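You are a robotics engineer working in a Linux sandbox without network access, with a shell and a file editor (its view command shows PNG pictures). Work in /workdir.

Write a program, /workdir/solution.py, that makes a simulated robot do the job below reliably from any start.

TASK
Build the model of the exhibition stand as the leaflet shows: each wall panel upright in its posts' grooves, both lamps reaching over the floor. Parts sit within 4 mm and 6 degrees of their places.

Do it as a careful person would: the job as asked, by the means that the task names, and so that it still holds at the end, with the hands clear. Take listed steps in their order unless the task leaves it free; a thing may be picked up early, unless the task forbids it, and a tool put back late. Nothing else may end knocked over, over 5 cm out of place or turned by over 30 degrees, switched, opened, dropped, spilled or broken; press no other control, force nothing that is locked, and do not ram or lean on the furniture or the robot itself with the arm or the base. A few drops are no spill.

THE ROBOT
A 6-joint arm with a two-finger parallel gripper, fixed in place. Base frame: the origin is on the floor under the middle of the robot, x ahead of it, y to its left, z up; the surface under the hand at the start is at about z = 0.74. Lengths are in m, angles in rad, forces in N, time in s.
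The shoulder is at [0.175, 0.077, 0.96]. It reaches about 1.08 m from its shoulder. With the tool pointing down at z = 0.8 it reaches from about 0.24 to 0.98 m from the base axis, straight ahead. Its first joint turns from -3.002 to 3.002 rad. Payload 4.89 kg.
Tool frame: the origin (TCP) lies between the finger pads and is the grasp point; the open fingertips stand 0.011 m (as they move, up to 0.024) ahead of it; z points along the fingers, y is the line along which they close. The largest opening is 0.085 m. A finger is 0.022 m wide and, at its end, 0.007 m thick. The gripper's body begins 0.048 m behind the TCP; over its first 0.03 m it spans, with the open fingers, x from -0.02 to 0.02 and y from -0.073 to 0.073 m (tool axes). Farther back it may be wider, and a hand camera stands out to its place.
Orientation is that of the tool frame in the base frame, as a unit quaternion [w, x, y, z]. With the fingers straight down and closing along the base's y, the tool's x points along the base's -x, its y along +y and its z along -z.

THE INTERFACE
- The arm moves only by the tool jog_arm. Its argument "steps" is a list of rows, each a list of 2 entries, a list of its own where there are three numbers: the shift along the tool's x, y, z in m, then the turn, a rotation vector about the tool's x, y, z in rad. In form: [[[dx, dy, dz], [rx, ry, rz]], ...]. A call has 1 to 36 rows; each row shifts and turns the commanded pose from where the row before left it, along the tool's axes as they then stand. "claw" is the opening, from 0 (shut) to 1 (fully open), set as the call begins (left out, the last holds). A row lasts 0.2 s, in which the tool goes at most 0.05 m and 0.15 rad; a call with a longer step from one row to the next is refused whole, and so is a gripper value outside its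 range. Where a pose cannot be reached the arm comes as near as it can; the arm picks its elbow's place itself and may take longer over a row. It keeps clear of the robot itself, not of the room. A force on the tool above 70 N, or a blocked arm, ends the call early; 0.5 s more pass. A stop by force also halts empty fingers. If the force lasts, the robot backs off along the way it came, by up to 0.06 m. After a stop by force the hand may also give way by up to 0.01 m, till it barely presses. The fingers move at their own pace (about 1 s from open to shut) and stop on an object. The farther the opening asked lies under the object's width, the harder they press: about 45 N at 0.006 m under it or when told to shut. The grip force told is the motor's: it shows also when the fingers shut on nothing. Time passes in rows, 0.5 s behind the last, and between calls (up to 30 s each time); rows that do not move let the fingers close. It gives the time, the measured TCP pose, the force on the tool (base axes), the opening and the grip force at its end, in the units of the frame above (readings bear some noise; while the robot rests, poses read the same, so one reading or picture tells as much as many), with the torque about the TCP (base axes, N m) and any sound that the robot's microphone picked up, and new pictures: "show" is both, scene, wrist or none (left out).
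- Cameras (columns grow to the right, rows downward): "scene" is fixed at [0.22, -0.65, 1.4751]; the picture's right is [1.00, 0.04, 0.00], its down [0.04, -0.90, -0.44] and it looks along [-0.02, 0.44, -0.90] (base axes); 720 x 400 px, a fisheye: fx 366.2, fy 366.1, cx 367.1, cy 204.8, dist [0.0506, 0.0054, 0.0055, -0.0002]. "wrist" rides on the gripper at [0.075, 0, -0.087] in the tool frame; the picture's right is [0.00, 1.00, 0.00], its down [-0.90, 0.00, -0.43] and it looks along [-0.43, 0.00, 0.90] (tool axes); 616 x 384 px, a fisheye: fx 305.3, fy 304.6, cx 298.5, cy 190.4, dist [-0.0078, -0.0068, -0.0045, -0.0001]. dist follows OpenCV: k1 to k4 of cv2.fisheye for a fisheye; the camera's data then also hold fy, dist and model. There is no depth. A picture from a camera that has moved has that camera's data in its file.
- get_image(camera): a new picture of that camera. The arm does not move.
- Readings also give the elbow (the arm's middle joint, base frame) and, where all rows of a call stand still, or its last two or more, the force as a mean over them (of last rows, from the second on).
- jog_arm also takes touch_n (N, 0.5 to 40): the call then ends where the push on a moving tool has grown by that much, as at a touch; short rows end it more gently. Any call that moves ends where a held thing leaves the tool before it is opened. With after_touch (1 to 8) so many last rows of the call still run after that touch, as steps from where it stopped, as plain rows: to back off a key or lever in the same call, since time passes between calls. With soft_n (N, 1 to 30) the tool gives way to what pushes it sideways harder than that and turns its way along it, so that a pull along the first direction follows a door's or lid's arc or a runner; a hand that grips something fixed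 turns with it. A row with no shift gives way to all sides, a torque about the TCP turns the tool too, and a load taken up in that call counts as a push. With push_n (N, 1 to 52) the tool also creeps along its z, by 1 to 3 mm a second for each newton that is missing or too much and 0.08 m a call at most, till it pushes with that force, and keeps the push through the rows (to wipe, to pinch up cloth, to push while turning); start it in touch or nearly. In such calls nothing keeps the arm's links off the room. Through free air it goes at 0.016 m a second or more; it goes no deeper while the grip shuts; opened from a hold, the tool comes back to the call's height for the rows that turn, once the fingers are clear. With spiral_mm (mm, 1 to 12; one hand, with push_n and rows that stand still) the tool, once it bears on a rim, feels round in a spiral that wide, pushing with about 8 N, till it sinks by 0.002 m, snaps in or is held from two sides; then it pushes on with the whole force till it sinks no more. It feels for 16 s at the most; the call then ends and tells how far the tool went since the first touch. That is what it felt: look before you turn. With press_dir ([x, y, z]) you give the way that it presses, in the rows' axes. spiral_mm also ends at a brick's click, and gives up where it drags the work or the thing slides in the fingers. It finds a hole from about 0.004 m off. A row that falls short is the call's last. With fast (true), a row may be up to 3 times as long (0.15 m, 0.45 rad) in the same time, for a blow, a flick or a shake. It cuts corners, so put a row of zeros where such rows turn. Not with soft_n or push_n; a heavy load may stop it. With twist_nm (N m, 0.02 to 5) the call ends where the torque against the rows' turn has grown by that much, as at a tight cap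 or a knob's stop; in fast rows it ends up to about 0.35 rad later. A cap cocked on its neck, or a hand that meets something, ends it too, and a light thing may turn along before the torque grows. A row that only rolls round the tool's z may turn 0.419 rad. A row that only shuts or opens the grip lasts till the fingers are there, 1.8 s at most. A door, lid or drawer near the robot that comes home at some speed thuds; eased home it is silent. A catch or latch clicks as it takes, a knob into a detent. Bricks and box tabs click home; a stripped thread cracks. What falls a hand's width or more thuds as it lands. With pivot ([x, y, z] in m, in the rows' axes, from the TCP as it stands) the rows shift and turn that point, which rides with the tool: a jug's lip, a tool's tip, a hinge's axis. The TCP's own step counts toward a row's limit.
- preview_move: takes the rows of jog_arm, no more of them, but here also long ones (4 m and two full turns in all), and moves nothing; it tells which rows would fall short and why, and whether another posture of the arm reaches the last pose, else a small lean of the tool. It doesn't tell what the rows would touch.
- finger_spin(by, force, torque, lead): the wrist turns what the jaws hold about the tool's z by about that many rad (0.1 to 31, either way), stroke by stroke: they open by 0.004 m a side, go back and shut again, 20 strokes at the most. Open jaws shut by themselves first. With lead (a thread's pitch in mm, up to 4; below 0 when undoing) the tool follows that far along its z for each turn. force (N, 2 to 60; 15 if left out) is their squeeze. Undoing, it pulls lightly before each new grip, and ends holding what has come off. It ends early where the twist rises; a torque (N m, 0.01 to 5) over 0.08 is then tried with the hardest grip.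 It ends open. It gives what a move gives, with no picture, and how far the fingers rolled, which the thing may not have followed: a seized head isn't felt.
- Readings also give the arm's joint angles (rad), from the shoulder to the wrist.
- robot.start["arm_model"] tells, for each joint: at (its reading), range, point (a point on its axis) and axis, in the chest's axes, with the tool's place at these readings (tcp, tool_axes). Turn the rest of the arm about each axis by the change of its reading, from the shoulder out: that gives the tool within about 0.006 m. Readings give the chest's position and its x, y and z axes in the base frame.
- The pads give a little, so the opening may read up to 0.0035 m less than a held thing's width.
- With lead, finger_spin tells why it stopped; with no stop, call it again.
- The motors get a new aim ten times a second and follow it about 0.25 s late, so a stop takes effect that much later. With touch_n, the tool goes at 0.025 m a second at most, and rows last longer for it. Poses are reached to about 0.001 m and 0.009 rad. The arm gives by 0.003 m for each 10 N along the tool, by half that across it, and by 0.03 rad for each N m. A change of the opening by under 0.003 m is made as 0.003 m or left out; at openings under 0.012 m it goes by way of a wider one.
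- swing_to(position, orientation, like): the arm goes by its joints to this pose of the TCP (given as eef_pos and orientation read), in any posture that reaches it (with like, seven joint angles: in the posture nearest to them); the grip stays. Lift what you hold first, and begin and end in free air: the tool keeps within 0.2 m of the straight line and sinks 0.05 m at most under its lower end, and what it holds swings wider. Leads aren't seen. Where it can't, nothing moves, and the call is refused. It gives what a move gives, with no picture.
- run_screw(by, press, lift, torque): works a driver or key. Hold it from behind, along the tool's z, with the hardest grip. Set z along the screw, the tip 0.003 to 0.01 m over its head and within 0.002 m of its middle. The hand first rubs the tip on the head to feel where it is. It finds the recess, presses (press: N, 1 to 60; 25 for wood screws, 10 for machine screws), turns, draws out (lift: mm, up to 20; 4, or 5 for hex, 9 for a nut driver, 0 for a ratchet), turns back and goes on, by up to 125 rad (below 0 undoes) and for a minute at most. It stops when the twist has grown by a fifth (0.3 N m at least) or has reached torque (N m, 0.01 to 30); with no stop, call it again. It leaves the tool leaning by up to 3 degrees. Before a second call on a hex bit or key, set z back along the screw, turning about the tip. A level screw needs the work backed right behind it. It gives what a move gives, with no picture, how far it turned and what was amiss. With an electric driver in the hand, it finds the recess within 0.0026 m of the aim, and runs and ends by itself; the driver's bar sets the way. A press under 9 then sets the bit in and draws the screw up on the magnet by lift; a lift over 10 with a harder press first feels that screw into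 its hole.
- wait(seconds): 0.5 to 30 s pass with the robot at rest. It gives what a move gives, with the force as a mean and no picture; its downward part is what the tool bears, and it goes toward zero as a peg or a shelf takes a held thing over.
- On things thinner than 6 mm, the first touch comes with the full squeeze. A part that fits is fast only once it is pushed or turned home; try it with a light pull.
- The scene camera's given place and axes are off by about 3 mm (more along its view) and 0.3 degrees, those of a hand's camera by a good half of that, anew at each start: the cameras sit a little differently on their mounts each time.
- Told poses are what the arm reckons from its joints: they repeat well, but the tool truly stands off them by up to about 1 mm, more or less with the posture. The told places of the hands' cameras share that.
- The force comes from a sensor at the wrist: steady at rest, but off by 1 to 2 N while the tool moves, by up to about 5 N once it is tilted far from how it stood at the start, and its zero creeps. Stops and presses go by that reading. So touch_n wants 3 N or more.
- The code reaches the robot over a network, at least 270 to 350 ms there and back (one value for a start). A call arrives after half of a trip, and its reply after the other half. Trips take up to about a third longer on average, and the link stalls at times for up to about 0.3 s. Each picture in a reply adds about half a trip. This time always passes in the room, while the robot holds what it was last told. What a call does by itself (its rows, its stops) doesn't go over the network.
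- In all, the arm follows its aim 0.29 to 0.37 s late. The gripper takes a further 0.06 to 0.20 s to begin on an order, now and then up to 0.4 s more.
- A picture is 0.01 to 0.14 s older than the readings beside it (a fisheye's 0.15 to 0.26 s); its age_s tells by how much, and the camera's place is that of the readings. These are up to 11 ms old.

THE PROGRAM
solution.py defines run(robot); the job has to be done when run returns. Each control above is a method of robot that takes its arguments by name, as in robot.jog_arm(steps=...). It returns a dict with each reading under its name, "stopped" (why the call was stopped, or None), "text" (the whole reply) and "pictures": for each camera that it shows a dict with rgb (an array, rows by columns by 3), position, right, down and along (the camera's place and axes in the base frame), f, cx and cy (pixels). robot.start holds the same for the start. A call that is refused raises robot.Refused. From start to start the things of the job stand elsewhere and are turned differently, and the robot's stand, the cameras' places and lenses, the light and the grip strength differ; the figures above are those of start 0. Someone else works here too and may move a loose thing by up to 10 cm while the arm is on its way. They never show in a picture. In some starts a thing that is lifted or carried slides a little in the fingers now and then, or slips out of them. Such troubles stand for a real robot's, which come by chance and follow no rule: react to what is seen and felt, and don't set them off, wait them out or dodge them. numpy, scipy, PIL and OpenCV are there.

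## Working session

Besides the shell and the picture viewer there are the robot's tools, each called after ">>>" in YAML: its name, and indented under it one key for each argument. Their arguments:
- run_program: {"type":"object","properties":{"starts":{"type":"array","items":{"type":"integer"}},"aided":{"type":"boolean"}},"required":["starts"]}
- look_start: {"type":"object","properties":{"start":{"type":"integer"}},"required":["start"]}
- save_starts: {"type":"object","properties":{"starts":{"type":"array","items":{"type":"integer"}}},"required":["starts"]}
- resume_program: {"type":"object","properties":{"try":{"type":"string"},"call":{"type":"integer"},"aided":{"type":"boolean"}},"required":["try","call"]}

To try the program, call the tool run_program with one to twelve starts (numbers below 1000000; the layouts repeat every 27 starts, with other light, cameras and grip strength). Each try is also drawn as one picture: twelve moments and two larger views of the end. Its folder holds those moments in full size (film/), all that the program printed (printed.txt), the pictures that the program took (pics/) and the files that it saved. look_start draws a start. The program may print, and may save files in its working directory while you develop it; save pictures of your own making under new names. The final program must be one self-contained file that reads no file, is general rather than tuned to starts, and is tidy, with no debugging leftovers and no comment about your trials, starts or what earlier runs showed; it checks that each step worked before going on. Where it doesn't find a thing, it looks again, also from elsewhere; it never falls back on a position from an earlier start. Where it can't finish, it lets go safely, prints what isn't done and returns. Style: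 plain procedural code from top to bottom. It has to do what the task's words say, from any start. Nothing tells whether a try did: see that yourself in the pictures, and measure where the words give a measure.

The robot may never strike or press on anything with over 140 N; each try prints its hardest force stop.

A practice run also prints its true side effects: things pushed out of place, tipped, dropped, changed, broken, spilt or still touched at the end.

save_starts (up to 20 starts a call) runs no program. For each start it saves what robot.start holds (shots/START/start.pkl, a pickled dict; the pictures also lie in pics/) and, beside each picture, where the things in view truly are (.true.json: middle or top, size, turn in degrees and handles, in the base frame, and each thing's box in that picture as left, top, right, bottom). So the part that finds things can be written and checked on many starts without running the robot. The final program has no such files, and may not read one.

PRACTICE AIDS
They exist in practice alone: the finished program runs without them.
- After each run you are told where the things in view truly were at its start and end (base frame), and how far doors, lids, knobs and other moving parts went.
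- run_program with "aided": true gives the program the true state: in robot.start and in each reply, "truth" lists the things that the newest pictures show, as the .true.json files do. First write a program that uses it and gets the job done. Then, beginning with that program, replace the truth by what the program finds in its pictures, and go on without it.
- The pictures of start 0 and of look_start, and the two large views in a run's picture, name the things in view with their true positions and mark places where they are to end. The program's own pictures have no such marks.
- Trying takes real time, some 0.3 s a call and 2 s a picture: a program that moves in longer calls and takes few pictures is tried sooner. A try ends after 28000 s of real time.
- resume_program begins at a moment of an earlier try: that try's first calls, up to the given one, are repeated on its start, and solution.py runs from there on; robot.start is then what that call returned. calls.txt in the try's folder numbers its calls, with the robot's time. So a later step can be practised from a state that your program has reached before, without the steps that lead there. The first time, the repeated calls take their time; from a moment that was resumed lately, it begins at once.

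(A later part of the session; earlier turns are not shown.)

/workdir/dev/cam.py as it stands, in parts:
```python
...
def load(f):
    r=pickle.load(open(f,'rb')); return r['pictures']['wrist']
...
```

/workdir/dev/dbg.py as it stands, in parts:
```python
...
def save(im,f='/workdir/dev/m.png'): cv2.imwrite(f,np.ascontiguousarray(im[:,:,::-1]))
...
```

>>> run_program:
  starts: [436,437,438,439,440,441,442,443,444,445,446,447]

```text
start 436: the program ran to its end; ended at 1426 s after 502 calls; force stops 0; side effects: none; picture: runs/047_start436/film.png
truly, at the start (base frame, m): model floor middle [0.535, 0.572, 0.754], turned -43.0 degrees; grooved post middle [0.703, 0.379, 0.821], turned -45.0 degrees; grooved post middle [0.739, 0.343, 0.821], turned -45.0 degrees; grooved post middle [0.739, 0.414, 0.821], turned -45.0 degrees; grooved post middle [0.774, 0.379, 0.821], turned -45.0 degrees; grooved post middle [0.774, 0.449, 0.821], turned -45.0 degrees; grooved post middle [0.809, 0.414, 0.821], turned -45.0 degrees; white wall panel middle [0.242, 0.694, 0.804], turned -45.0 degrees; orange wall panel middle [0.284, 0.737, 0.804], turned -45.0 degrees; teal wall panel middle [0.326, 0.779, 0.804], turned -45.0 degrees; purple wall panel middle [0.366, 0.819, 0.804], turned -45.0 degrees; model counter middle [0.889, 0.26, 0.766], turned -101.0 degrees; model plinth middle [0.841, 0.617, 0.765], turned -96.0 degrees; model tower middle [0.848, 0.337, 0.778], turned -143.0 degrees; model table middle [0.682, 0.136, 0.769], turned 112.0 degrees; fascia beam middle [0.423, 0.448, 0.751], turned 137.0 degrees
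truly, at the end (base frame, m): model floor middle [0.535, 0.572, 0.754], turned -43.0 degrees; grooved post middle [0.631, 0.608, 0.823], turned 46.0 degrees; grooved post middle [0.571, 0.411, 0.823], turned 47.0 degrees; grooved post middle [0.698, 0.544, 0.823], turned -44.0 degrees; grooved post middle [0.371, 0.601, 0.823], turned -43.0 degrees; grooved post middle [0.498, 0.734, 0.823], turned -43.0 degrees; grooved post middle [0.565, 0.671, 0.823], turned -43.0 degrees; white wall panel middle [0.598, 0.639, 0.828], turned 137.0 degrees; orange wall panel middle [0.665, 0.576, 0.828], turned 136.0 degrees; teal wall panel middle [0.531, 0.702, 0.828], turned -43.0 degrees; purple wall panel middle [0.435, 0.667, 0.828], turned -133.0 degrees; model counter middle [0.555, 0.492, 0.788], turned 137.0 degrees; model plinth middle [0.493, 0.66, 0.787], turned -43.0 degrees; model tower middle [0.62, 0.539, 0.8], turned 137.0 degrees; model table middle [0.478, 0.578, 0.791], turned 146.0 degrees; fascia beam middle [0.472, 0.505, 0.9], turned -43.0 degrees
Trouble: the plinth does not go in.
Trouble: the counter slipped out of the fingers.
The stand is built.

start 437: the program ran to its end; ended at 1109 s after 388 calls; force stops 0; side effects: none; picture: runs/047_start437/film.png
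truly, at the start (base frame, m): model floor middle [0.485, 0.671, 0.754], turned -46.0 degrees; grooved post middle [0.668, 0.484, 0.821], turned -45.0 degrees; grooved post middle [0.704, 0.449, 0.821], turned -45.0 degrees; grooved post middle [0.704, 0.52, 0.821], turned -45.0 degrees; grooved post middle [0.739, 0.484, 0.821], turned -45.0 degrees; grooved post middle [0.739, 0.555, 0.821], turned -45.0 degrees; grooved post middle [0.774, 0.52, 0.821], turned -45.0 degrees; white wall panel middle [0.206, 0.8, 0.804], turned -45.0 degrees; orange wall panel middle [0.249, 0.843, 0.804], turned -45.0 degrees; teal wall panel middle [0.291, 0.885, 0.804], turned -45.0 degrees; purple wall panel middle [0.331, 0.925, 0.804], turned -45.0 degrees; model counter middle [0.734, 0.245, 0.766], turned 69.0 degrees; model plinth middle [0.764, 0.404, 0.765], turned 102.0 degrees; model tower middle [0.617, 0.401, 0.778], turned 90.0 degrees; model table middle [0.57, 0.349, 0.769], turned -31.0 degrees; fascia beam middle [0.359, 0.552, 0.751], turned 144.0 degrees
truly, at the end (base frame, m): model floor middle [0.475, 0.632, 0.754], turned -45.0 degrees; grooved post middle [0.638, 0.6, 0.823], turned 45.0 degrees; grooved post middle [0.508, 0.47, 0.823], turned 45.0 degrees; grooved post middle [0.573, 0.665, 0.823], turned -45.0 degrees; grooved post middle [0.313, 0.665, 0.823], turned -45.0 degrees; grooved post middle [0.443, 0.795, 0.823], turned -45.0 degrees; grooved post middle [0.508, 0.73, 0.823], turned -45.0 degrees; white wall panel middle [0.541, 0.698, 0.828], turned -45.0 degrees; orange wall panel middle [0.606, 0.632, 0.828], turned -45.0 degrees; teal wall panel middle [0.476, 0.762, 0.828], turned -45.0 degrees; purple wall panel middle [0.378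, 0.73, 0.828], turned -135.0 degrees; model counter middle [0.493, 0.551, 0.788], turned -45.0 degrees; model plinth middle [0.437, 0.721, 0.787], turned 45.0 degrees; model tower middle [0.56, 0.597, 0.8], turned 135.0 degrees; model table middle [0.419, 0.639, 0.791], turned 20.0 degrees; fascia beam middle [0.41, 0.568, 0.9], turned 135.0 degrees
The stand is built.

start 438: the program ran to its end; ended at 1226 s after 394 calls; force stops 0; side effects: none; picture: runs/047_start438/film.png
truly, at the start (base frame, m): model floor middle [0.594, 0.594, 0.754], turned -47.0 degrees; grooved post middle [0.739, 0.414, 0.821], turned -45.0 degrees; grooved post middle [0.774, 0.378, 0.821], turned -45.0 degrees; grooved post middle [0.774, 0.449, 0.821], turned -45.0 degrees; grooved post middle [0.81, 0.414, 0.821], turned -45.0 degrees; grooved post middle [0.81, 0.484, 0.821], turned -45.0 degrees; grooved post middle [0.845, 0.449, 0.821], turned -45.0 degrees; white wall panel middle [0.277, 0.73, 0.804], turned -45.0 degrees; orange wall panel middle [0.32, 0.772, 0.804], turned -45.0 degrees; teal wall panel middle [0.362, 0.815, 0.804], turned -45.0 degrees; purple wall panel middle [0.402, 0.854, 0.804], turned -45.0 degrees; model counter middle [0.667, 0.337, 0.766], turned -105.0 degrees; model plinth middle [0.406, 0.54, 0.765], turned 35.0 degrees; model tower middle [0.933, 0.423, 0.778], turned -50.0 degrees; model table middle [0.513, 0.428, 0.769], turned 136.0 degrees; fascia beam middle [0.436, 0.434, 0.751], turned -46.0 degrees
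truly, at the end (base frame, m): model floor middle [0.566, 0.565, 0.754], turned -47.0 degrees; grooved post middle [0.601, 0.662, 0.823], turned 44.0 degrees; grooved post middle [0.665, 0.595, 0.823], turned 43.0 degrees; grooved post middle [0.538, 0.729, 0.823], turned -47.0 degrees; grooved post middle [0.728, 0.529, 0.823], turned -47.0 degrees; grooved post middle [0.405, 0.602, 0.823], turned 43.0 degrees; grooved post middle [0.594, 0.402, 0.823], turned -46.0 degrees; white wall panel middle [0.633, 0.629, 0.828], turned 133.0 degrees; orange wall panel middle [0.696, 0.563, 0.828], turned 133.0 degrees; teal wall panel middle [0.57, 0.695, 0.828], turned -47.0 degrees; purple wall panel middle [0.471, 0.666, 0.828], turned -137.0 degrees; model counter middle [0.581, 0.484, 0.788], turned 134.0 degrees; model plinth middle [0.53, 0.655, 0.787], turned 134.0 degrees; model tower middle [0.65, 0.528, 0.8], turned 44.0 degrees; model table middle [0.51, 0.574, 0.791], turned -177.0 degrees; fascia beam middle [0.5, 0.502, 0.9], turned -47.0 degrees
Trouble: the post slipped out of the fingers.
The stand is built.

start 439: the program ran to its end; ended at 1003 s after 334 calls; force stops 0; side effects: none; picture: runs/047_start439/film.png
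truly, at the start (base frame, m): model floor middle [0.41, 0.591, 0.754], turned -43.0 degrees; grooved post middle [0.562, 0.449, 0.821], turned -45.0 degrees; grooved post middle [0.598, 0.414, 0.821], turned -45.0 degrees; grooved post middle [0.598, 0.484, 0.821], turned -45.0 degrees; grooved post middle [0.633, 0.449, 0.821], turned -45.0 degrees; grooved post middle [0.633, 0.52, 0.821], turned -45.0 degrees; grooved post middle [0.668, 0.484, 0.821], turned -45.0 degrees; white wall panel middle [0.1, 0.765, 0.804], turned -45.0 degrees; orange wall panel middle [0.143, 0.807, 0.804], turned -45.0 degrees; teal wall panel middle [0.185, 0.85, 0.804], turned -45.0 degrees; purple wall panel middle [0.225, 0.89, 0.804], turned -45.0 degrees; model counter middle [0.414, 0.34, 0.766], turned -102.0 degrees; model plinth middle [0.7, 0.364, 0.765], turned 140.0 degrees; model tower middle [0.479, 0.285, 0.778], turned 159.0 degrees; model table middle [0.74, 0.421, 0.769], turned -5.0 degrees; fascia beam middle [0.209, 0.538, 0.751], turned -46.0 degrees
truly, at the end (base frame, m): model floor middle [0.41, 0.591, 0.754], turned -43.0 degrees; grooved post middle [0.574, 0.563, 0.823], turned 47.0 degrees; grooved post middle [0.447, 0.429, 0.823], turned 47.0 degrees; grooved post middle [0.507, 0.626, 0.823], turned -44.0 degrees; grooved post middle [0.247, 0.619, 0.823], turned -43.0 degrees; grooved post middle [0.373, 0.752, 0.823], turned -43.0 degrees; grooved post middle [0.44, 0.689, 0.823], turned -43.0 degrees; white wall panel middle [0.474, 0.658, 0.828], turned -44.0 degrees; orange wall panel middle [0.54, 0.595, 0.828], turned 137.0 degrees; teal wall panel middle [0.407, 0.722, 0.828], turned -43.0 degrees; purple wall panel middle [0.31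, 0.685, 0.828], turned -133.0 degrees; model counter middle [0.43, 0.51, 0.788], turned 137.0 degrees; model plinth middle [0.369, 0.678, 0.787], turned -43.0 degrees; model tower middle [0.496, 0.558, 0.8], turned 47.0 degrees; model table middle [0.354, 0.596, 0.791], turned 37.0 degrees; fascia beam middle [0.347, 0.524, 0.9], turned -43.0 degrees
Trouble: the lamp was not where it had been.
The stand is built.

start 440: the program ran to its end; ended at 920 s after 315 calls; force stops 0; side effects: none; picture: runs/047_start440/film.png
truly, at the start (base frame, m): model floor middle [0.477, 0.55, 0.754], turned -42.0 degrees; grooved post middle [0.633, 0.378, 0.821], turned -45.0 degrees; grooved post middle [0.668, 0.343, 0.821], turned -45.0 degrees; grooved post middle [0.668, 0.414, 0.821], turned -45.0 degrees; grooved post middle [0.704, 0.378, 0.821], turned -45.0 degrees; grooved post middle [0.704, 0.449, 0.821], turned -45.0 degrees; grooved post middle [0.739, 0.414, 0.821], turned -45.0 degrees; white wall panel middle [0.171, 0.694, 0.804], turned -45.0 degrees; orange wall panel middle [0.213, 0.737, 0.804], turned -45.0 degrees; teal wall panel middle [0.256, 0.779, 0.804], turned -45.0 degrees; purple wall panel middle [0.296, 0.819, 0.804], turned -45.0 degrees; model counter middle [0.577, 0.235, 0.766], turned 82.0 degrees; model plinth middle [0.833, 0.564, 0.765], turned 53.0 degrees; model tower middle [0.774, 0.322, 0.778], turned -122.0 degrees; model table middle [0.817, 0.281, 0.769], turned 131.0 degrees; fascia beam middle [0.329, 0.439, 0.751], turned 134.0 degrees
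truly, at the end (base frame, m): model floor middle [0.477, 0.55, 0.754], turned -42.0 degrees; grooved post middle [0.573, 0.588, 0.823], turned 48.0 degrees; grooved post middle [0.518, 0.389, 0.823], turned 48.0 degrees; grooved post middle [0.641, 0.526, 0.823], turned -42.0 degrees; grooved post middle [0.313, 0.573, 0.823], turned -42.0 degrees; grooved post middle [0.436, 0.71, 0.823], turned -42.0 degrees; grooved post middle [0.504, 0.649, 0.823], turned -42.0 degrees; white wall panel middle [0.539, 0.618, 0.828], turned 138.0 degrees; orange wall panel middle [0.607, 0.557, 0.828], turned 138.0 degrees; teal wall panel middle [0.471, 0.68, 0.828], turned -42.0 degrees; purple wall panel middle [0.374, 0.642, 0.828], turned 48.0 degrees; model counter middle [0.499, 0.47, 0.788], turned -42.0 degrees; model plinth middle [0.433, 0.636, 0.787], turned 48.0 degrees; model tower middle [0.564, 0.519, 0.8], turned 138.0 degrees; model table middle [0.42, 0.554, 0.791], turned 180.0 degrees; fascia beam middle [0.416, 0.481, 0.9], turned 138.0 degrees
The stand is built.

start 441: the program ran to its end; ended at 921 s after 329 calls; force stops 0; side effects: none; picture: runs/047_start441/film.png
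truly, at the start (base frame, m): model floor middle [0.494, 0.64, 0.754], turned 147.0 degrees; grooved post middle [0.633, 0.449, 0.821], turned -45.0 degrees; grooved post middle [0.668, 0.414, 0.821], turned -45.0 degrees; grooved post middle [0.668, 0.485, 0.821], turned -45.0 degrees; grooved post middle [0.703, 0.449, 0.821], turned -45.0 degrees; grooved post middle [0.703, 0.52, 0.821], turned -45.0 degrees; grooved post middle [0.739, 0.485, 0.821], turned -45.0 degrees; white wall panel middle [0.171, 0.765, 0.804], turned -45.0 degrees; orange wall panel middle [0.213, 0.808, 0.804], turned -45.0 degrees; teal wall panel middle [0.256, 0.85, 0.804], turned -45.0 degrees; purple wall panel middle [0.295, 0.89, 0.804], turned -45.0 degrees; model counter middle [0.522, 0.346, 0.766], turned -93.0 degrees; model plinth middle [0.943, 0.462, 0.765], turned -134.0 degrees; model tower middle [0.672, 0.151, 0.778], turned -2.0 degrees; model table middle [0.747, 0.373, 0.769], turned 102.0 degrees; fascia beam middle [0.196, 0.623, 0.751], turned -41.0 degrees
truly, at the end (base frame, m): model floor middle [0.494, 0.64, 0.754], turned 147.0 degrees; grooved post middle [0.328, 0.64, 0.823], turned 57.0 degrees; grooved post middle [0.404, 0.589, 0.823], turned 57.0 degrees; grooved post middle [0.558, 0.487, 0.823], turned -34.0 degrees; grooved post middle [0.481, 0.538, 0.823], turned -33.0 degrees; grooved post middle [0.659, 0.641, 0.823], turned -33.0 degrees; grooved post middle [0.429, 0.793, 0.823], turned -34.0 degrees; white wall panel middle [0.442, 0.563, 0.828], turned 147.0 degrees; orange wall panel middle [0.366, 0.614, 0.828], turned 146.0 degrees; teal wall panel middle [0.52, 0.513, 0.828], turned 147.0 degrees; purple wall panel middle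 [0.609, 0.565, 0.828], turned -124.0 degrees; model counter middle [0.46, 0.716, 0.788], turned 147.0 degrees; model plinth middle [0.549, 0.561, 0.787], turned -124.0 degrees; model tower middle [0.403, 0.658, 0.8], turned 57.0 degrees; model table middle [0.55, 0.644, 0.791], turned 106.0 degrees; fascia beam middle [0.544, 0.717, 0.9], turned -33.0 degrees
The stand is built.

start 442: the program ran to its end; ended at 1177 s after 408 calls; force stops 0; side effects: none; picture: runs/047_start442/film.png
truly, at the start (base frame, m): model floor middle [0.515, 0.424, 0.754], turned -38.0 degrees; grooved post middle [0.703, 0.237, 0.821], turned -45.0 degrees; grooved post middle [0.739, 0.202, 0.821], turned -45.0 degrees; grooved post middle [0.739, 0.273, 0.821], turned -45.0 degrees; grooved post middle [0.774, 0.237, 0.821], turned -45.0 degrees; grooved post middle [0.774, 0.308, 0.821], turned -45.0 degrees; grooved post middle [0.81, 0.273, 0.821], turned -45.0 degrees; white wall panel middle [0.242, 0.553, 0.804], turned -45.0 degrees; orange wall panel middle [0.284, 0.595, 0.804], turned -45.0 degrees; teal wall panel middle [0.326, 0.638, 0.804], turned -45.0 degrees; purple wall panel middle [0.366, 0.678, 0.804], turned -45.0 degrees; model counter middle [0.712, 0.093, 0.766], turned 141.0 degrees; model plinth middle [0.679, 0.542, 0.765], turned 141.0 degrees; model tower middle [0.779, 0.421, 0.778], turned -175.0 degrees; model table middle [0.879, 0.133, 0.769], turned -1.0 degrees; fascia beam middle [0.342, 0.325, 0.751], turned -41.0 degrees
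truly, at the end (base frame, m): model floor middle [0.515, 0.425, 0.754], turned -38.0 degrees; grooved post middle [0.462, 0.582, 0.823], turned 52.0 degrees; grooved post middle [0.349, 0.436, 0.823], turned 52.0 degrees; grooved post middle [0.534, 0.526, 0.823], turned -38.0 degrees; grooved post middle [0.567, 0.267, 0.823], turned -38.0 degrees; grooved post middle [0.68, 0.413, 0.823], turned -38.0 degrees; grooved post middle [0.607, 0.469, 0.823], turned -38.0 degrees; white wall panel middle [0.571, 0.498, 0.828], turned 142.0 degrees; orange wall panel middle [0.642, 0.286, 0.761], turned 48.0 degrees; teal wall panel middle [0.498, 0.554, 0.828], turned 142.0 degrees; purple wall panel middle [0.366, 0.678, 0.804], turned -45.0 degrees; model counter middle [0.543, 0.346, 0.788], turned 143.0 degrees; model plinth middle [0.465, 0.507, 0.787], turned 52.0 degrees; model tower middle [0.603, 0.4, 0.8], turned -128.0 degrees; model table middle [0.457, 0.424, 0.791], turned 24.0 degrees; fascia beam middle [0.342, 0.325, 0.751], turned -41.0 degrees
Trouble: the orange panel does not go in.
Trouble: the arm did not arrive: it fell short.
Trouble: the fingers did not get the orange panel.
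Trouble: there is no way to bring the orange panel to its place.
Trouble: there is no way to bring the orange panel to its place.
Trouble: there is no way to bring the orange panel to its place.
Trouble: there is no way to bring the orange panel to its place.
Trouble: there is no way to bring the orange panel to its place.
Not done: orange panel, purple panel, lamp, lamp, beam.

start 443: the program ran to its end; ended at 964 s after 331 calls; force stops 0; side effects: none; picture: runs/047_start443/film.png
truly, at the start (base frame, m): model floor middle [0.525, 0.555, 0.754], turned -49.0 degrees; grooved post middle [0.703, 0.379, 0.821], turned -45.0 degrees; grooved post middle [0.739, 0.343, 0.821], turned -45.0 degrees; grooved post middle [0.739, 0.414, 0.821], turned -45.0 degrees; grooved post middle [0.774, 0.379, 0.821], turned -45.0 degrees; grooved post middle [0.774, 0.449, 0.821], turned -45.0 degrees; grooved post middle [0.809, 0.414, 0.821], turned -45.0 degrees; white wall panel middle [0.242, 0.694, 0.804], turned -45.0 degrees; orange wall panel middle [0.284, 0.737, 0.804], turned -45.0 degrees; teal wall panel middle [0.326, 0.779, 0.804], turned -45.0 degrees; purple wall panel middle [0.366, 0.819, 0.804], turned -45.0 degrees; model counter middle [0.87, 0.497, 0.766], turned -40.0 degrees; model plinth middle [0.764, 0.119, 0.765], turned 95.0 degrees; model tower middle [0.757, 0.214, 0.778], turned 110.0 degrees; model table middle [0.865, 0.145, 0.769], turned 168.0 degrees; fascia beam middle [0.541, 0.312, 0.751], turned 135.0 degrees
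truly, at the end (base frame, m): model floor middle [0.525, 0.555, 0.754], turned -49.0 degrees; grooved post middle [0.685, 0.511, 0.823], turned 40.0 degrees; grooved post middle [0.546, 0.391, 0.823], turned 41.0 degrees; grooved post middle [0.625, 0.581, 0.823], turned -49.0 degrees; grooved post middle [0.365, 0.6, 0.823], turned -49.0 degrees; grooved post middle [0.505, 0.72, 0.823], turned -49.0 degrees; grooved post middle [0.565, 0.65, 0.823], turned -49.0 degrees; white wall panel middle [0.595, 0.616, 0.828], turned 131.0 degrees; orange wall panel middle [0.655, 0.546, 0.828], turned 131.0 degrees; teal wall panel middle [0.535, 0.685, 0.828], turned -49.0 degrees; purple wall panel middle [0.436, 0.661, 0.828], turned -139.0 degrees; model counter middle [0.537, 0.473, 0.788], turned 131.0 degrees; model plinth middle [0.493, 0.646, 0.787], turned 131.0 degrees; model tower middle [0.607, 0.514, 0.8], turned -139.0 degrees; model table middle [0.469, 0.566, 0.791], turned -147.0 degrees; fascia beam middle [0.456, 0.495, 0.9], turned -49.0 degrees
Trouble: the table was not where it had been.
The stand is built.

start 444: the program ran to its end; ended at 972 s after 354 calls; force stops 0; side effects: none; picture: runs/047_start444/film.png
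truly, at the start (base frame, m): model floor middle [0.561, 0.52, 0.754], turned 141.0 degrees; grooved post middle [0.703, 0.379, 0.821], turned -45.0 degrees; grooved post middle [0.739, 0.343, 0.821], turned -45.0 degrees; grooved post middle [0.739, 0.414, 0.821], turned -45.0 degrees; grooved post middle [0.774, 0.379, 0.821], turned -45.0 degrees; grooved post middle [0.774, 0.449, 0.821], turned -45.0 degrees; grooved post middle [0.809, 0.414, 0.821], turned -45.0 degrees; white wall panel middle [0.242, 0.694, 0.804], turned -45.0 degrees; orange wall panel middle [0.284, 0.737, 0.804], turned -45.0 degrees; teal wall panel middle [0.326, 0.779, 0.804], turned -45.0 degrees; purple wall panel middle [0.366, 0.819, 0.804], turned -45.0 degrees; model counter middle [0.623, 0.211, 0.766], turned 24.0 degrees; model plinth middle [0.716, 0.2, 0.765], turned -117.0 degrees; model tower middle [0.862, 0.215, 0.778], turned -33.0 degrees; fascia beam middle [0.407, 0.413, 0.751], turned -51.0 degrees; model lamp middle [0.871, 0.465, 0.751], turned 76.0 degrees
truly, at the end (base frame, m): model floor middle [0.561, 0.52, 0.754], turned 141.0 degrees; grooved post middle [0.539, 0.42, 0.823], turned 51.0 degrees; grooved post middle [0.467, 0.477, 0.823], turned 51.0 degrees; grooved post middle [0.611, 0.362, 0.823], turned -39.0 degrees; grooved post middle [0.396, 0.534, 0.823], turned -39.0 degrees; grooved post middle [0.726, 0.506, 0.823], turned -39.0 degrees; grooved post middle [0.51, 0.678, 0.823], turned -39.0 degrees; white wall panel middle [0.503, 0.449, 0.828], turned 141.0 degrees; orange wall panel middle [0.432, 0.506, 0.828], turned 141.0 degrees; teal wall panel middle [0.575, 0.391, 0.828], turned 141.0 degrees; purple wall panel middle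 [0.669, 0.434, 0.828], turned -129.0 degrees; model counter middle [0.534, 0.599, 0.788], turned -39.0 degrees; model plinth middle [0.609, 0.436, 0.787], turned 141.0 degrees; model tower middle [0.472, 0.546, 0.8], turned 141.0 degrees; model table middle [0.618, 0.519, 0.791], turned 38.0 degrees; fascia beam middle [0.618, 0.592, 0.9], turned 141.0 degrees
The stand is built.

start 445: the program ran to its end; ended at 960 s after 326 calls; force stops 0; side effects: none; picture: runs/047_start445/film.png
truly, at the start (base frame, m): model floor middle [0.524, 0.663, 0.754], turned 122.0 degrees; grooved post middle [0.668, 0.485, 0.821], turned -45.0 degrees; grooved post middle [0.703, 0.449, 0.821], turned -45.0 degrees; grooved post middle [0.703, 0.52, 0.821], turned -45.0 degrees; grooved post middle [0.739, 0.485, 0.821], turned -45.0 degrees; grooved post middle [0.739, 0.555, 0.821], turned -45.0 degrees; grooved post middle [0.774, 0.52, 0.821], turned -45.0 degrees; white wall panel middle [0.206, 0.8, 0.804], turned -45.0 degrees; orange wall panel middle [0.249, 0.843, 0.804], turned -45.0 degrees; teal wall panel middle [0.291, 0.885, 0.804], turned -45.0 degrees; purple wall panel middle [0.331, 0.925, 0.804], turned -45.0 degrees; model counter middle [0.779, 0.208, 0.766], turned 50.0 degrees; model plinth middle [0.569, 0.321, 0.765], turned -143.0 degrees; model tower middle [0.579, 0.393, 0.778], turned -97.0 degrees; model table middle [0.732, 0.303, 0.769], turned 3.0 degrees; fascia beam middle [0.345, 0.539, 0.751], turned 124.0 degrees
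truly, at the end (base frame, m): model floor middle [0.524, 0.663, 0.754], turned 122.0 degrees; grooved post middle [0.529, 0.829, 0.823], turned -58.0 degrees; grooved post middle [0.675, 0.595, 0.823], turned -58.0 degrees; grooved post middle [0.373, 0.731, 0.823], turned -58.0 degrees; grooved post middle [0.421, 0.653, 0.823], turned -58.0 degrees; grooved post middle [0.47, 0.575, 0.823], turned 32.0 degrees; grooved post middle [0.519, 0.498, 0.823], turned -58.0 degrees; white wall panel middle [0.446, 0.615, 0.828], turned -58.0 degrees; orange wall panel middle [0.397, 0.692, 0.828], turned -58.0 degrees; teal wall panel middle [0.494, 0.537, 0.828], turned -58.0 degrees; purple wall panel middle [0.597, 0.546, 0.828], turned -148.0 degrees; model counter middle [0.525, 0.746, 0.788], turned 122.0 degrees; model plinth middle [0.542, 0.568, 0.787], turned -58.0 degrees; model tower middle [0.449, 0.717, 0.8], turned -58.0 degrees; model table middle [0.577, 0.644, 0.791], turned 36.0 degrees; fascia beam middle [0.602, 0.712, 0.9], turned -58.0 degrees
Trouble: the counter was not where it had been.
The stand is built.

start 446: the program ran to its end; ended at 985 s after 357 calls; force stops 0; side effects: none; picture: runs/047_start446/film.png
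truly, at the start (base frame, m): model floor middle [0.531, 0.539, 0.754], turned -53.0 degrees; grooved post middle [0.703, 0.379, 0.821], turned -45.0 degrees; grooved post middle [0.739, 0.343, 0.821], turned -45.0 degrees; grooved post middle [0.739, 0.414, 0.821], turned -45.0 degrees; grooved post middle [0.774, 0.379, 0.821], turned -45.0 degrees; grooved post middle [0.774, 0.449, 0.821], turned -45.0 degrees; grooved post middle [0.809, 0.414, 0.821], turned -45.0 degrees; white wall panel middle [0.242, 0.694, 0.804], turned -45.0 degrees; orange wall panel middle [0.284, 0.737, 0.804], turned -45.0 degrees; teal wall panel middle [0.326, 0.779, 0.804], turned -45.0 degrees; purple wall panel middle [0.366, 0.819, 0.804], turned -45.0 degrees; model counter middle [0.712, 0.236, 0.766], turned -149.0 degrees; model plinth middle [0.61, 0.266, 0.765], turned 156.0 degrees; model tower middle [0.825, 0.497, 0.778], turned 103.0 degrees; model table middle [0.611, 0.2, 0.769], turned -45.0 degrees; fascia beam middle [0.375, 0.444, 0.751], turned -47.0 degrees
truly, at the end (base frame, m): model floor middle [0.531, 0.539, 0.754], turned -53.0 degrees; grooved post middle [0.688, 0.483, 0.823], turned 37.0 degrees; grooved post middle [0.54, 0.373, 0.823], turned 37.0 degrees; grooved post middle [0.633, 0.557, 0.823], turned -53.0 degrees; grooved post middle [0.375, 0.595, 0.823], turned -53.0 degrees; grooved post middle [0.523, 0.704, 0.823], turned -53.0 degrees; grooved post middle [0.578, 0.631, 0.823], turned -53.0 degrees; white wall panel middle [0.606, 0.593, 0.828], turned -54.0 degrees; orange wall panel middle [0.661, 0.52, 0.828], turned 127.0 degrees; teal wall panel middle [0.551, 0.667, 0.828], turned -53.0 degrees; purple wall panel middle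 [0.449, 0.65, 0.828], turned -143.0 degrees; model counter middle [0.537, 0.456, 0.788], turned 127.0 degrees; model plinth middle [0.506, 0.632, 0.787], turned 127.0 degrees; model tower middle [0.61, 0.491, 0.8], turned 127.0 degrees; model table middle [0.476, 0.554, 0.791], turned -4.0 degrees; fascia beam middle [0.458, 0.484, 0.9], turned -53.0 degrees
The stand is built.

start 447: the program ran to its end; ended at 974 s after 351 calls; force stops 0; side effects: none; picture: runs/047_start447/film.png
truly, at the start (base frame, m): model floor middle [0.449, 0.577, 0.754], turned -47.0 degrees; grooved post middle [0.597, 0.414, 0.821], turned -45.0 degrees; grooved post middle [0.633, 0.379, 0.821], turned -45.0 degrees; grooved post middle [0.633, 0.449, 0.821], turned -45.0 degrees; grooved post middle [0.668, 0.414, 0.821], turned -45.0 degrees; grooved post middle [0.668, 0.485, 0.821], turned -45.0 degrees; grooved post middle [0.703, 0.449, 0.821], turned -45.0 degrees; white wall panel middle [0.135, 0.73, 0.804], turned -45.0 degrees; orange wall panel middle [0.178, 0.772, 0.804], turned -45.0 degrees; teal wall panel middle [0.22, 0.815, 0.804], turned -45.0 degrees; purple wall panel middle [0.26, 0.854, 0.804], turned -45.0 degrees; model counter middle [0.525, 0.331, 0.766], turned 91.0 degrees; model plinth middle [0.73, 0.347, 0.765], turned -64.0 degrees; model tower middle [0.78, 0.493, 0.778], turned 136.0 degrees; model table middle [0.864, 0.548, 0.769], turned -41.0 degrees; fascia beam middle [0.282, 0.502, 0.751], turned -40.0 degrees
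truly, at the end (base frame, m): model floor middle [0.449, 0.577, 0.754], turned -47.0 degrees; grooved post middle [0.61, 0.539, 0.823], turned 43.0 degrees; grooved post middle [0.475, 0.414, 0.823], turned 43.0 degrees; grooved post middle [0.547, 0.606, 0.823], turned -47.0 degrees; grooved post middle [0.287, 0.617, 0.823], turned -47.0 degrees; grooved post middle [0.423, 0.741, 0.823], turned -47.0 degrees; grooved post middle [0.485, 0.674, 0.823], turned -47.0 degrees; white wall panel middle [0.516, 0.64, 0.828], turned -47.0 degrees; orange wall panel middle [0.578, 0.573, 0.828], turned 133.0 degrees; teal wall panel middle [0.455, 0.707, 0.828], turned -47.0 degrees; purple wall panel middle [0.355, 0.679, 0.828], turned -137.0 degrees; model counter middle [0.463, 0.496, 0.788], turned -47.0 degrees; model plinth middle [0.414, 0.667, 0.787], turned -47.0 degrees; model tower middle [0.532, 0.539, 0.8], turned -48.0 degrees; model table middle [0.392, 0.587, 0.791], turned -22.0 degrees; fascia beam middle [0.381, 0.515, 0.9], turned 133.0 degrees
The stand is built.
```

```bash
cd /workdir; ls runs/047_start442/pics | grep png | tail -75 | tr '\n' ' '; sed -n 240,408p runs/047_start442/calls.txt | tr '\n' ';'
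```

```text
147_wrist.png 157_wrist.png 159_wrist.png 167_wrist.png 176_wrist.png 178_wrist.png 186_wrist.png 195_wrist.png 197_wrist.png 205_wrist.png 215_wrist.png 217_wrist.png 225_wrist.png 234_wrist.png 236_wrist.png 244_wrist.png 250_wrist.png 256_wrist.png 257_wrist.png 258_wrist.png 259_wrist.png 261_wrist.png 268_wrist.png 272_wrist.png 275_wrist.png 281_wrist.png 285_wrist.png 289_wrist.png 292_wrist.png 297_wrist.png 300_wrist.png 307_wrist.png 310_wrist.png 314_wrist.png 317_wrist.png 325_wrist.png 328_wrist.png 332_wrist.png 335_wrist.png 343_wrist.png 346_wrist.png 351_wrist.png 354_wrist.png 358_wrist.png 361_wrist.png 366_wrist.png 369_wrist.png 374_wrist.png 377_wrist.png 382_wrist.png 388_wrist.png 392_wrist.png 397_wrist.png 398_wrist.png 399_wrist.png 400_wrist.png 403_wrist.png 404_wrist.png 405_wrist.png 406_wrist.png 407_wrist.png 413_wrist.png 414_wrist.png 415_wrist.png 418_wrist.png 425_wrist.png 431_wrist.png 436_wrist.png 437_wrist.png 438_wrist.png 439_wrist.png 441_wrist.png 449_wrist.png 453_wrist.png 458_wrist.png 240 678.4 s jog_arm;241 680.4 s jog_arm;242 683.0 s jog_arm;243 684.8 s jog_arm;244 688.5 s jog_arm;245 689.8 s jog_arm;246 692.4 s jog_arm;247 694.2 s jog_arm;248 696.2 s jog_arm;249 699.2 s jog_arm;250 700.9 s jog_arm;251 704.7 s jog_arm;252 705.9 s jog_arm;253 707.1 s jog_arm;254 709.7 s jog_arm;255 711.5 s jog_arm;256 713.6 s jog_arm;257 716.4 s jog_arm;258 718.2 s jog_arm;259 721.9 s jog_arm;260 723.1 s jog_arm;261 724.3 s jog_arm;262 725.5 s jog_arm;263 728.1 s jog_arm;264 729.9 s jog_arm;265 731.9 s jog_arm;266 734.6 s jog_arm;267 736.3 s jog_arm;268 739.9 s jog_arm;269 741.1 s jog_arm;270 743.8 s jog_arm;271 745.6 s jog_arm;272 747.5 s jog_arm;273 750.6 s jog_arm;274 752.5 s jog_arm;275 756.8 s jog_arm;276 758.0 s jog_arm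;277 759.2 s jog_arm;278 760.5 s jog_arm;279 761.7 s jog_arm;280 764.2 s jog_arm;281 766.0 s jog_arm;282 768.1 s jog_arm;283 771.7 s jog_arm;284 773.4 s jog_arm;285 777.8 s jog_arm;286 778.9 s jog_arm;287 781.4 s jog_arm;288 783.2 s jog_arm;289 785.2 s jog_arm;290 788.0 s jog_arm;291 789.8 s jog_arm;292 793.5 s jog_arm;293 794.8 s jog_arm;294 796.0 s jog_arm;295 797.1 s jog_arm;296 798.4 s jog_arm;297 801.0 s jog_arm;298 802.8 s jog_arm;299 804.8 s jog_arm;300 807.6 s jog_arm;301 809.4 s jog_arm;302 813.3 s jog_arm;303 814.6 s jog_arm;304 815.8 s jog_arm;305 818.2 s jog_arm;306 820.0 s jog_arm;307 822.0 s jog_arm;308 825.3 s jog_arm;309 827.1 s jog_arm;310 831.4 s jog_arm;311 832.6 s jog_arm;312 835.0 s jog_arm;313 836.8 s jog_arm;314 838.9 s jog_arm;315 841.8 s jog_arm;316 843.6 s jog_arm;317 847.4 s jog_arm;318 848.6 s jog_arm;319 851.1 s jog_arm;320 852.9 s jog_arm;321 854.9 s jog_arm;322 857.8 s jog_arm;323 859.6 s jog_arm;324 863.2 s jog_arm;325 864.4 s jog_arm;326 865.6 s jog_arm;327 868.2 s jog_arm;328 870.1 s jog_arm;329 872.1 s jog_arm;330 875.1 s jog_arm;331 876.9 s jog_arm;332 880.9 s jog_arm;333 882.2 s jog_arm;334 883.4 s jog_arm;335 885.8 s jog_arm;336 887.6 s jog_arm;337 889.6 s jog_arm;338 893.0 s jog_arm;339 896.7 s jog_arm;340 898.0 s jog_arm;341 900.1 s jog_arm;342 902.8 s jog_arm;343 904.0 s jog_arm;344 906.0 s jog_arm;345 908.2 s jog_arm;346 910.9 s jog_arm;347 912.1 s jog_arm;348 914.5 s jog_arm;349 916.2 s jog_arm;350 919.0 s jog_arm;351 923.3 s jog_arm;352 927.3 s jog_arm;353 933.1 s jog_arm;354 963.5 s preview_move;355 971.0 s jog_arm;356 976.8 s jog_arm;357 980.8 s jog_arm;358 986.5 s jog_arm;359 994.3 s jog_arm;360 995.7 s jog_arm;361 999.1 s jog_arm;362 1000.7 s jog_arm;363 1002.4 s jog_arm;364 1004.5 s jog_arm;365 1009.9 s jog_arm;366 1013.9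 s jog_arm;367 1019.6 s jog_arm;368 1040.1 s preview_move;369 1047.5 s jog_arm;370 1049.1 s jog_arm;371 1052.5 s jog_arm;372 1054.3 s jog_arm;373 1056.2 s jog_arm;374 1063.6 s jog_arm;375 1066.8 s jog_arm;376 1068.5 s jog_arm;377 1071.7 s jog_arm;378 1072.9 s jog_arm;379 1074.1 s jog_arm;380 1076.5 s jog_arm;381 1078.3 s jog_arm;382 1087.0 s jog_arm;383 1089.2 s jog_arm;384 1092.4 s jog_arm;385 1094.1 s jog_arm;386 1096.9 s jog_arm;387 1102.2 s jog_arm;388 1106.1 s jog_arm;389 1111.9 s jog_arm;390 1113.3 s preview_move;391 1120.5 s jog_arm;392 1122.1 s jog_arm;393 1125.5 s jog_arm;394 1127.3 s jog_arm;395 1129.2 s jog_arm;396 1136.6 s jog_arm;397 1139.8 s jog_arm;398 1141.6 s jog_arm;399 1144.8 s jog_arm;400 1146.1 s jog_arm;401 1148.8 s jog_arm;402 1150.6 s jog_arm;403 1159.3 s jog_arm;404 1161.5 s jog_arm;405 1163.9 s jog_arm;406 1165.4 s jog_arm;407 1168.4 s jog_arm;408 1176.5 s jog_arm;
```

View /workdir/runs/047_start442/film.png

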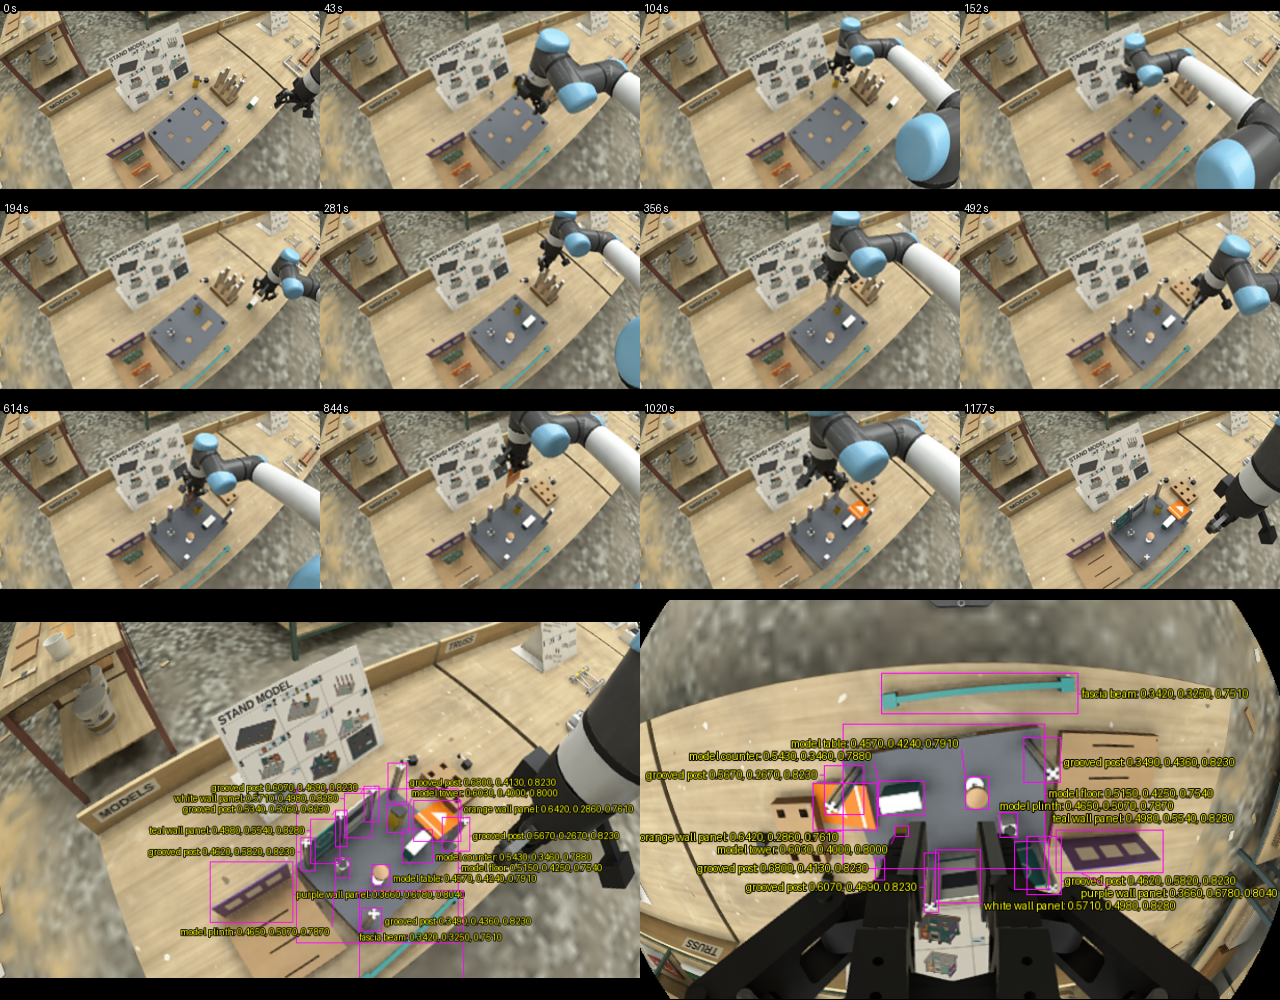

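```bash
cd /workdir; python3 - <<'E'
from PIL import Image, ImageDraw
import glob,json
ns=(261,268,272,275,281,285,289,292,307,310,343,346)
W=Image.new('RGB',(3*616,4*404))
for k,n in enumerate(ns):
    f=f'runs/047_start442/pics/{n:03d}_wrist.png'
    W.paste(Image.open(f),((k%3)*616,(k//3)*404+20))
    ImageDraw.Draw(W).text(((k%3)*616+4,(k//3)*404+4),f+str(json.load(open(f[:-3]+'json'))['position']))
W.save('/tmp/a.png')
for f in sorted(glob.glob('runs/047_start442/pics/*_wrist.json')):
    n=int(f.split('/')[-1][:3])
    if 244<=n<=415:
        c=json.load(open(f)); print(n,c['position'],c['along'],c['right'])
E
```

```text
244 [0.5727, 0.4753, 1.112] [0.3338, -0.2623, -0.9055] [0.6152, 0.7883, -0.0016]
250 [0.5822, 0.4883, 1.0886] [0.3418, -0.2608, -0.9029] [0.6149, 0.7886, 0.0051]
256 [0.5819, 0.488, 1.0097] [0.3464, -0.2572, -0.9022] [0.6146, 0.7888, 0.0111]
257 [0.4977, 0.3302, 1.123] [0.4138, 0.312, -0.8553] [-0.5996, 0.8002, 0.0018]
258 [0.6941, 0.2629, 1.1233] [-0.1368, 0.5007, -0.8548] [-0.9637, -0.267, -0.0022]
259 [0.488, 0.5373, 1.1235] [0.4376, -0.2724, -0.8569] [0.5285, 0.849, -0.0]
261 [0.5774, 0.4947, 1.0085] [0.3463, -0.2719, -0.8979] [0.6193, 0.7852, 0.0011]
268 [0.5934, 0.5004, 1.1104] [0.3384, -0.2624, -0.9037] [0.6128, 0.7902, 0.0]
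272 [0.5851, 0.4868, 1.0895] [0.3097, -0.2398, -0.9201] [0.6128, 0.7902, 0.0002]
275 [0.585, 0.5054, 1.1049] [0.3822, -0.2956, -0.8756] [0.6128, 0.7902, 0.0006]
281 [0.5846, 0.4868, 1.0875] [0.3131, -0.2411, -0.9186] [0.6131, 0.79, 0.0016]
285 [0.564, 0.4783, 1.1048] [0.3832, -0.2953, -0.8752] [0.6125, 0.7904, 0.0015]
289 [0.5859, 0.4858, 1.089] [0.3042, -0.2336, -0.9235] [0.6132, 0.79, 0.0021]
292 [0.5841, 0.506, 1.104] [0.3913, -0.3038, -0.8687] [0.613, 0.7902, -0.0002]
297 [0.5856, 0.4862, 1.0898] [0.3074, -0.2399, -0.9208] [0.6132, 0.7899, -0.0012]
300 [0.5856, 0.5087, 1.1046] [0.3897, -0.2972, -0.8717] [0.613, 0.79, 0.0048]
307 [0.5839, 0.4866, 1.0882] [0.3112, -0.2431, -0.9187] [0.6139, 0.7894, -0.0009]
310 [0.5649, 0.4796, 1.1047] [0.3818, -0.2936, -0.8763] [0.6134, 0.7898, 0.0027]
314 [0.5838, 0.4874, 1.091] [0.3107, -0.2399, -0.9197] [0.6136, 0.7896, 0.0013]
317 [0.5838, 0.5075, 1.1041] [0.3976, -0.3079, -0.8644] [0.6133, 0.7899, 0.0008]
325 [0.5879, 0.4851, 1.0891] [0.2951, -0.2316, -0.927] [0.6134, 0.7898, -0.0021]
328 [0.5858, 0.5088, 1.0991] [0.4189, -0.3219, -0.8491] [0.6136, 0.7895, 0.0034]
332 [0.5853, 0.4846, 1.0899] [0.3082, -0.238, -0.9211] [0.6134, 0.7898, 0.0012]
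335 [0.5861, 0.5092, 1.1049] [0.3917, -0.2978, -0.8705] [0.6134, 0.7898, 0.0057]
343 [0.5859, 0.4863, 1.0878] [0.3116, -0.2406, -0.9193] [0.6135, 0.7897, 0.0013]
346 [0.5854, 0.5072, 1.1025] [0.3949, -0.2999, -0.8684] [0.6133, 0.7899, 0.0061]
351 [0.5874, 0.4868, 1.0883] [0.2985, -0.2342, -0.9252] [0.6138, 0.7894, -0.0018]
354 [0.5636, 0.479, 1.1014] [0.3982, -0.3114, -0.8628] [0.614, 0.7893, -0.0014]
358 [0.5873, 0.4848, 1.0893] [0.2994, -0.231, -0.9258] [0.6142, 0.7892, 0.0018]
361 [0.5871, 0.5068, 1.1039] [0.3797, -0.2965, -0.8763] [0.6142, 0.7892, -0.0009]
366 [0.5859, 0.4855, 1.0889] [0.3042, -0.237, -0.9226] [0.6166, 0.7873, 0.0011]
369 [0.5641, 0.4787, 1.1051] [0.3781, -0.2935, -0.878] [0.6168, 0.7872, 0.0024]
374 [0.5844, 0.4873, 1.0889] [0.3106, -0.2396, -0.9198] [0.6097, 0.7926, -0.0006]
377 [0.5648, 0.4822, 1.1036] [0.3935, -0.3059, -0.867] [0.6164, 0.7874, 0.0019]
382 [0.5861, 0.485, 1.0894] [0.31, -0.2373, -0.9207] [0.6096, 0.7927, 0.0009]
388 [0.5752, 0.4983, 1.0127] [0.3748, -0.2786, -0.8843] [0.62, 0.7844, 0.0157]
392 [0.5859, 0.4893, 1.0346] [0.2906, -0.2165, -0.9321] [0.6212, 0.7836, 0.0117]
397 [0.5954, 0.4801, 1.0793] [0.2544, -0.1868, -0.9489] [0.6214, 0.7834, 0.0124]
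398 [0.4956, 0.3332, 1.123] [0.4116, 0.3177, -0.8543] [-0.5986, 0.801, 0.0095]
399 [0.6925, 0.2673, 1.1225] [-0.1452, 0.5025, -0.8523] [-0.9622, -0.2724, 0.0033]
400 [0.4849, 0.5406, 1.1247] [0.4352, -0.2667, -0.8599] [0.5224, 0.8527, -0.0]
403 [0.7035, 0.3968, 1.0099] [-0.3486, 0.263, -0.8996] [-0.5749, -0.8181, -0.0164]
404 [0.4953, 0.3313, 1.1237] [0.4109, 0.3166, -0.8549] [-0.6031, 0.7977, 0.0056]
405 [0.6929, 0.2656, 1.1227] [-0.1434, 0.5032, -0.8521] [-0.9638, -0.2666, 0.0047]
406 [0.4858, 0.5397, 1.125] [0.4369, -0.2706, -0.8579] [0.5268, 0.85, 0.0002]
407 [0.7021, 0.3961, 1.0101] [-0.3448, 0.2647, -0.9005] [-0.5742, -0.8185, -0.0208]
413 [0.4959, 0.3307, 1.1233] [0.4139, 0.3116, -0.8554] [-0.5985, 0.8012, 0.0023]
414 [0.6932, 0.264, 1.1222] [-0.1425, 0.5036, -0.8521] [-0.9633, -0.2685, 0.0024]
415 [0.4865, 0.5388, 1.1243] [0.438, -0.2686, -0.8579] [0.5266, 0.8501, 0.0026]
```

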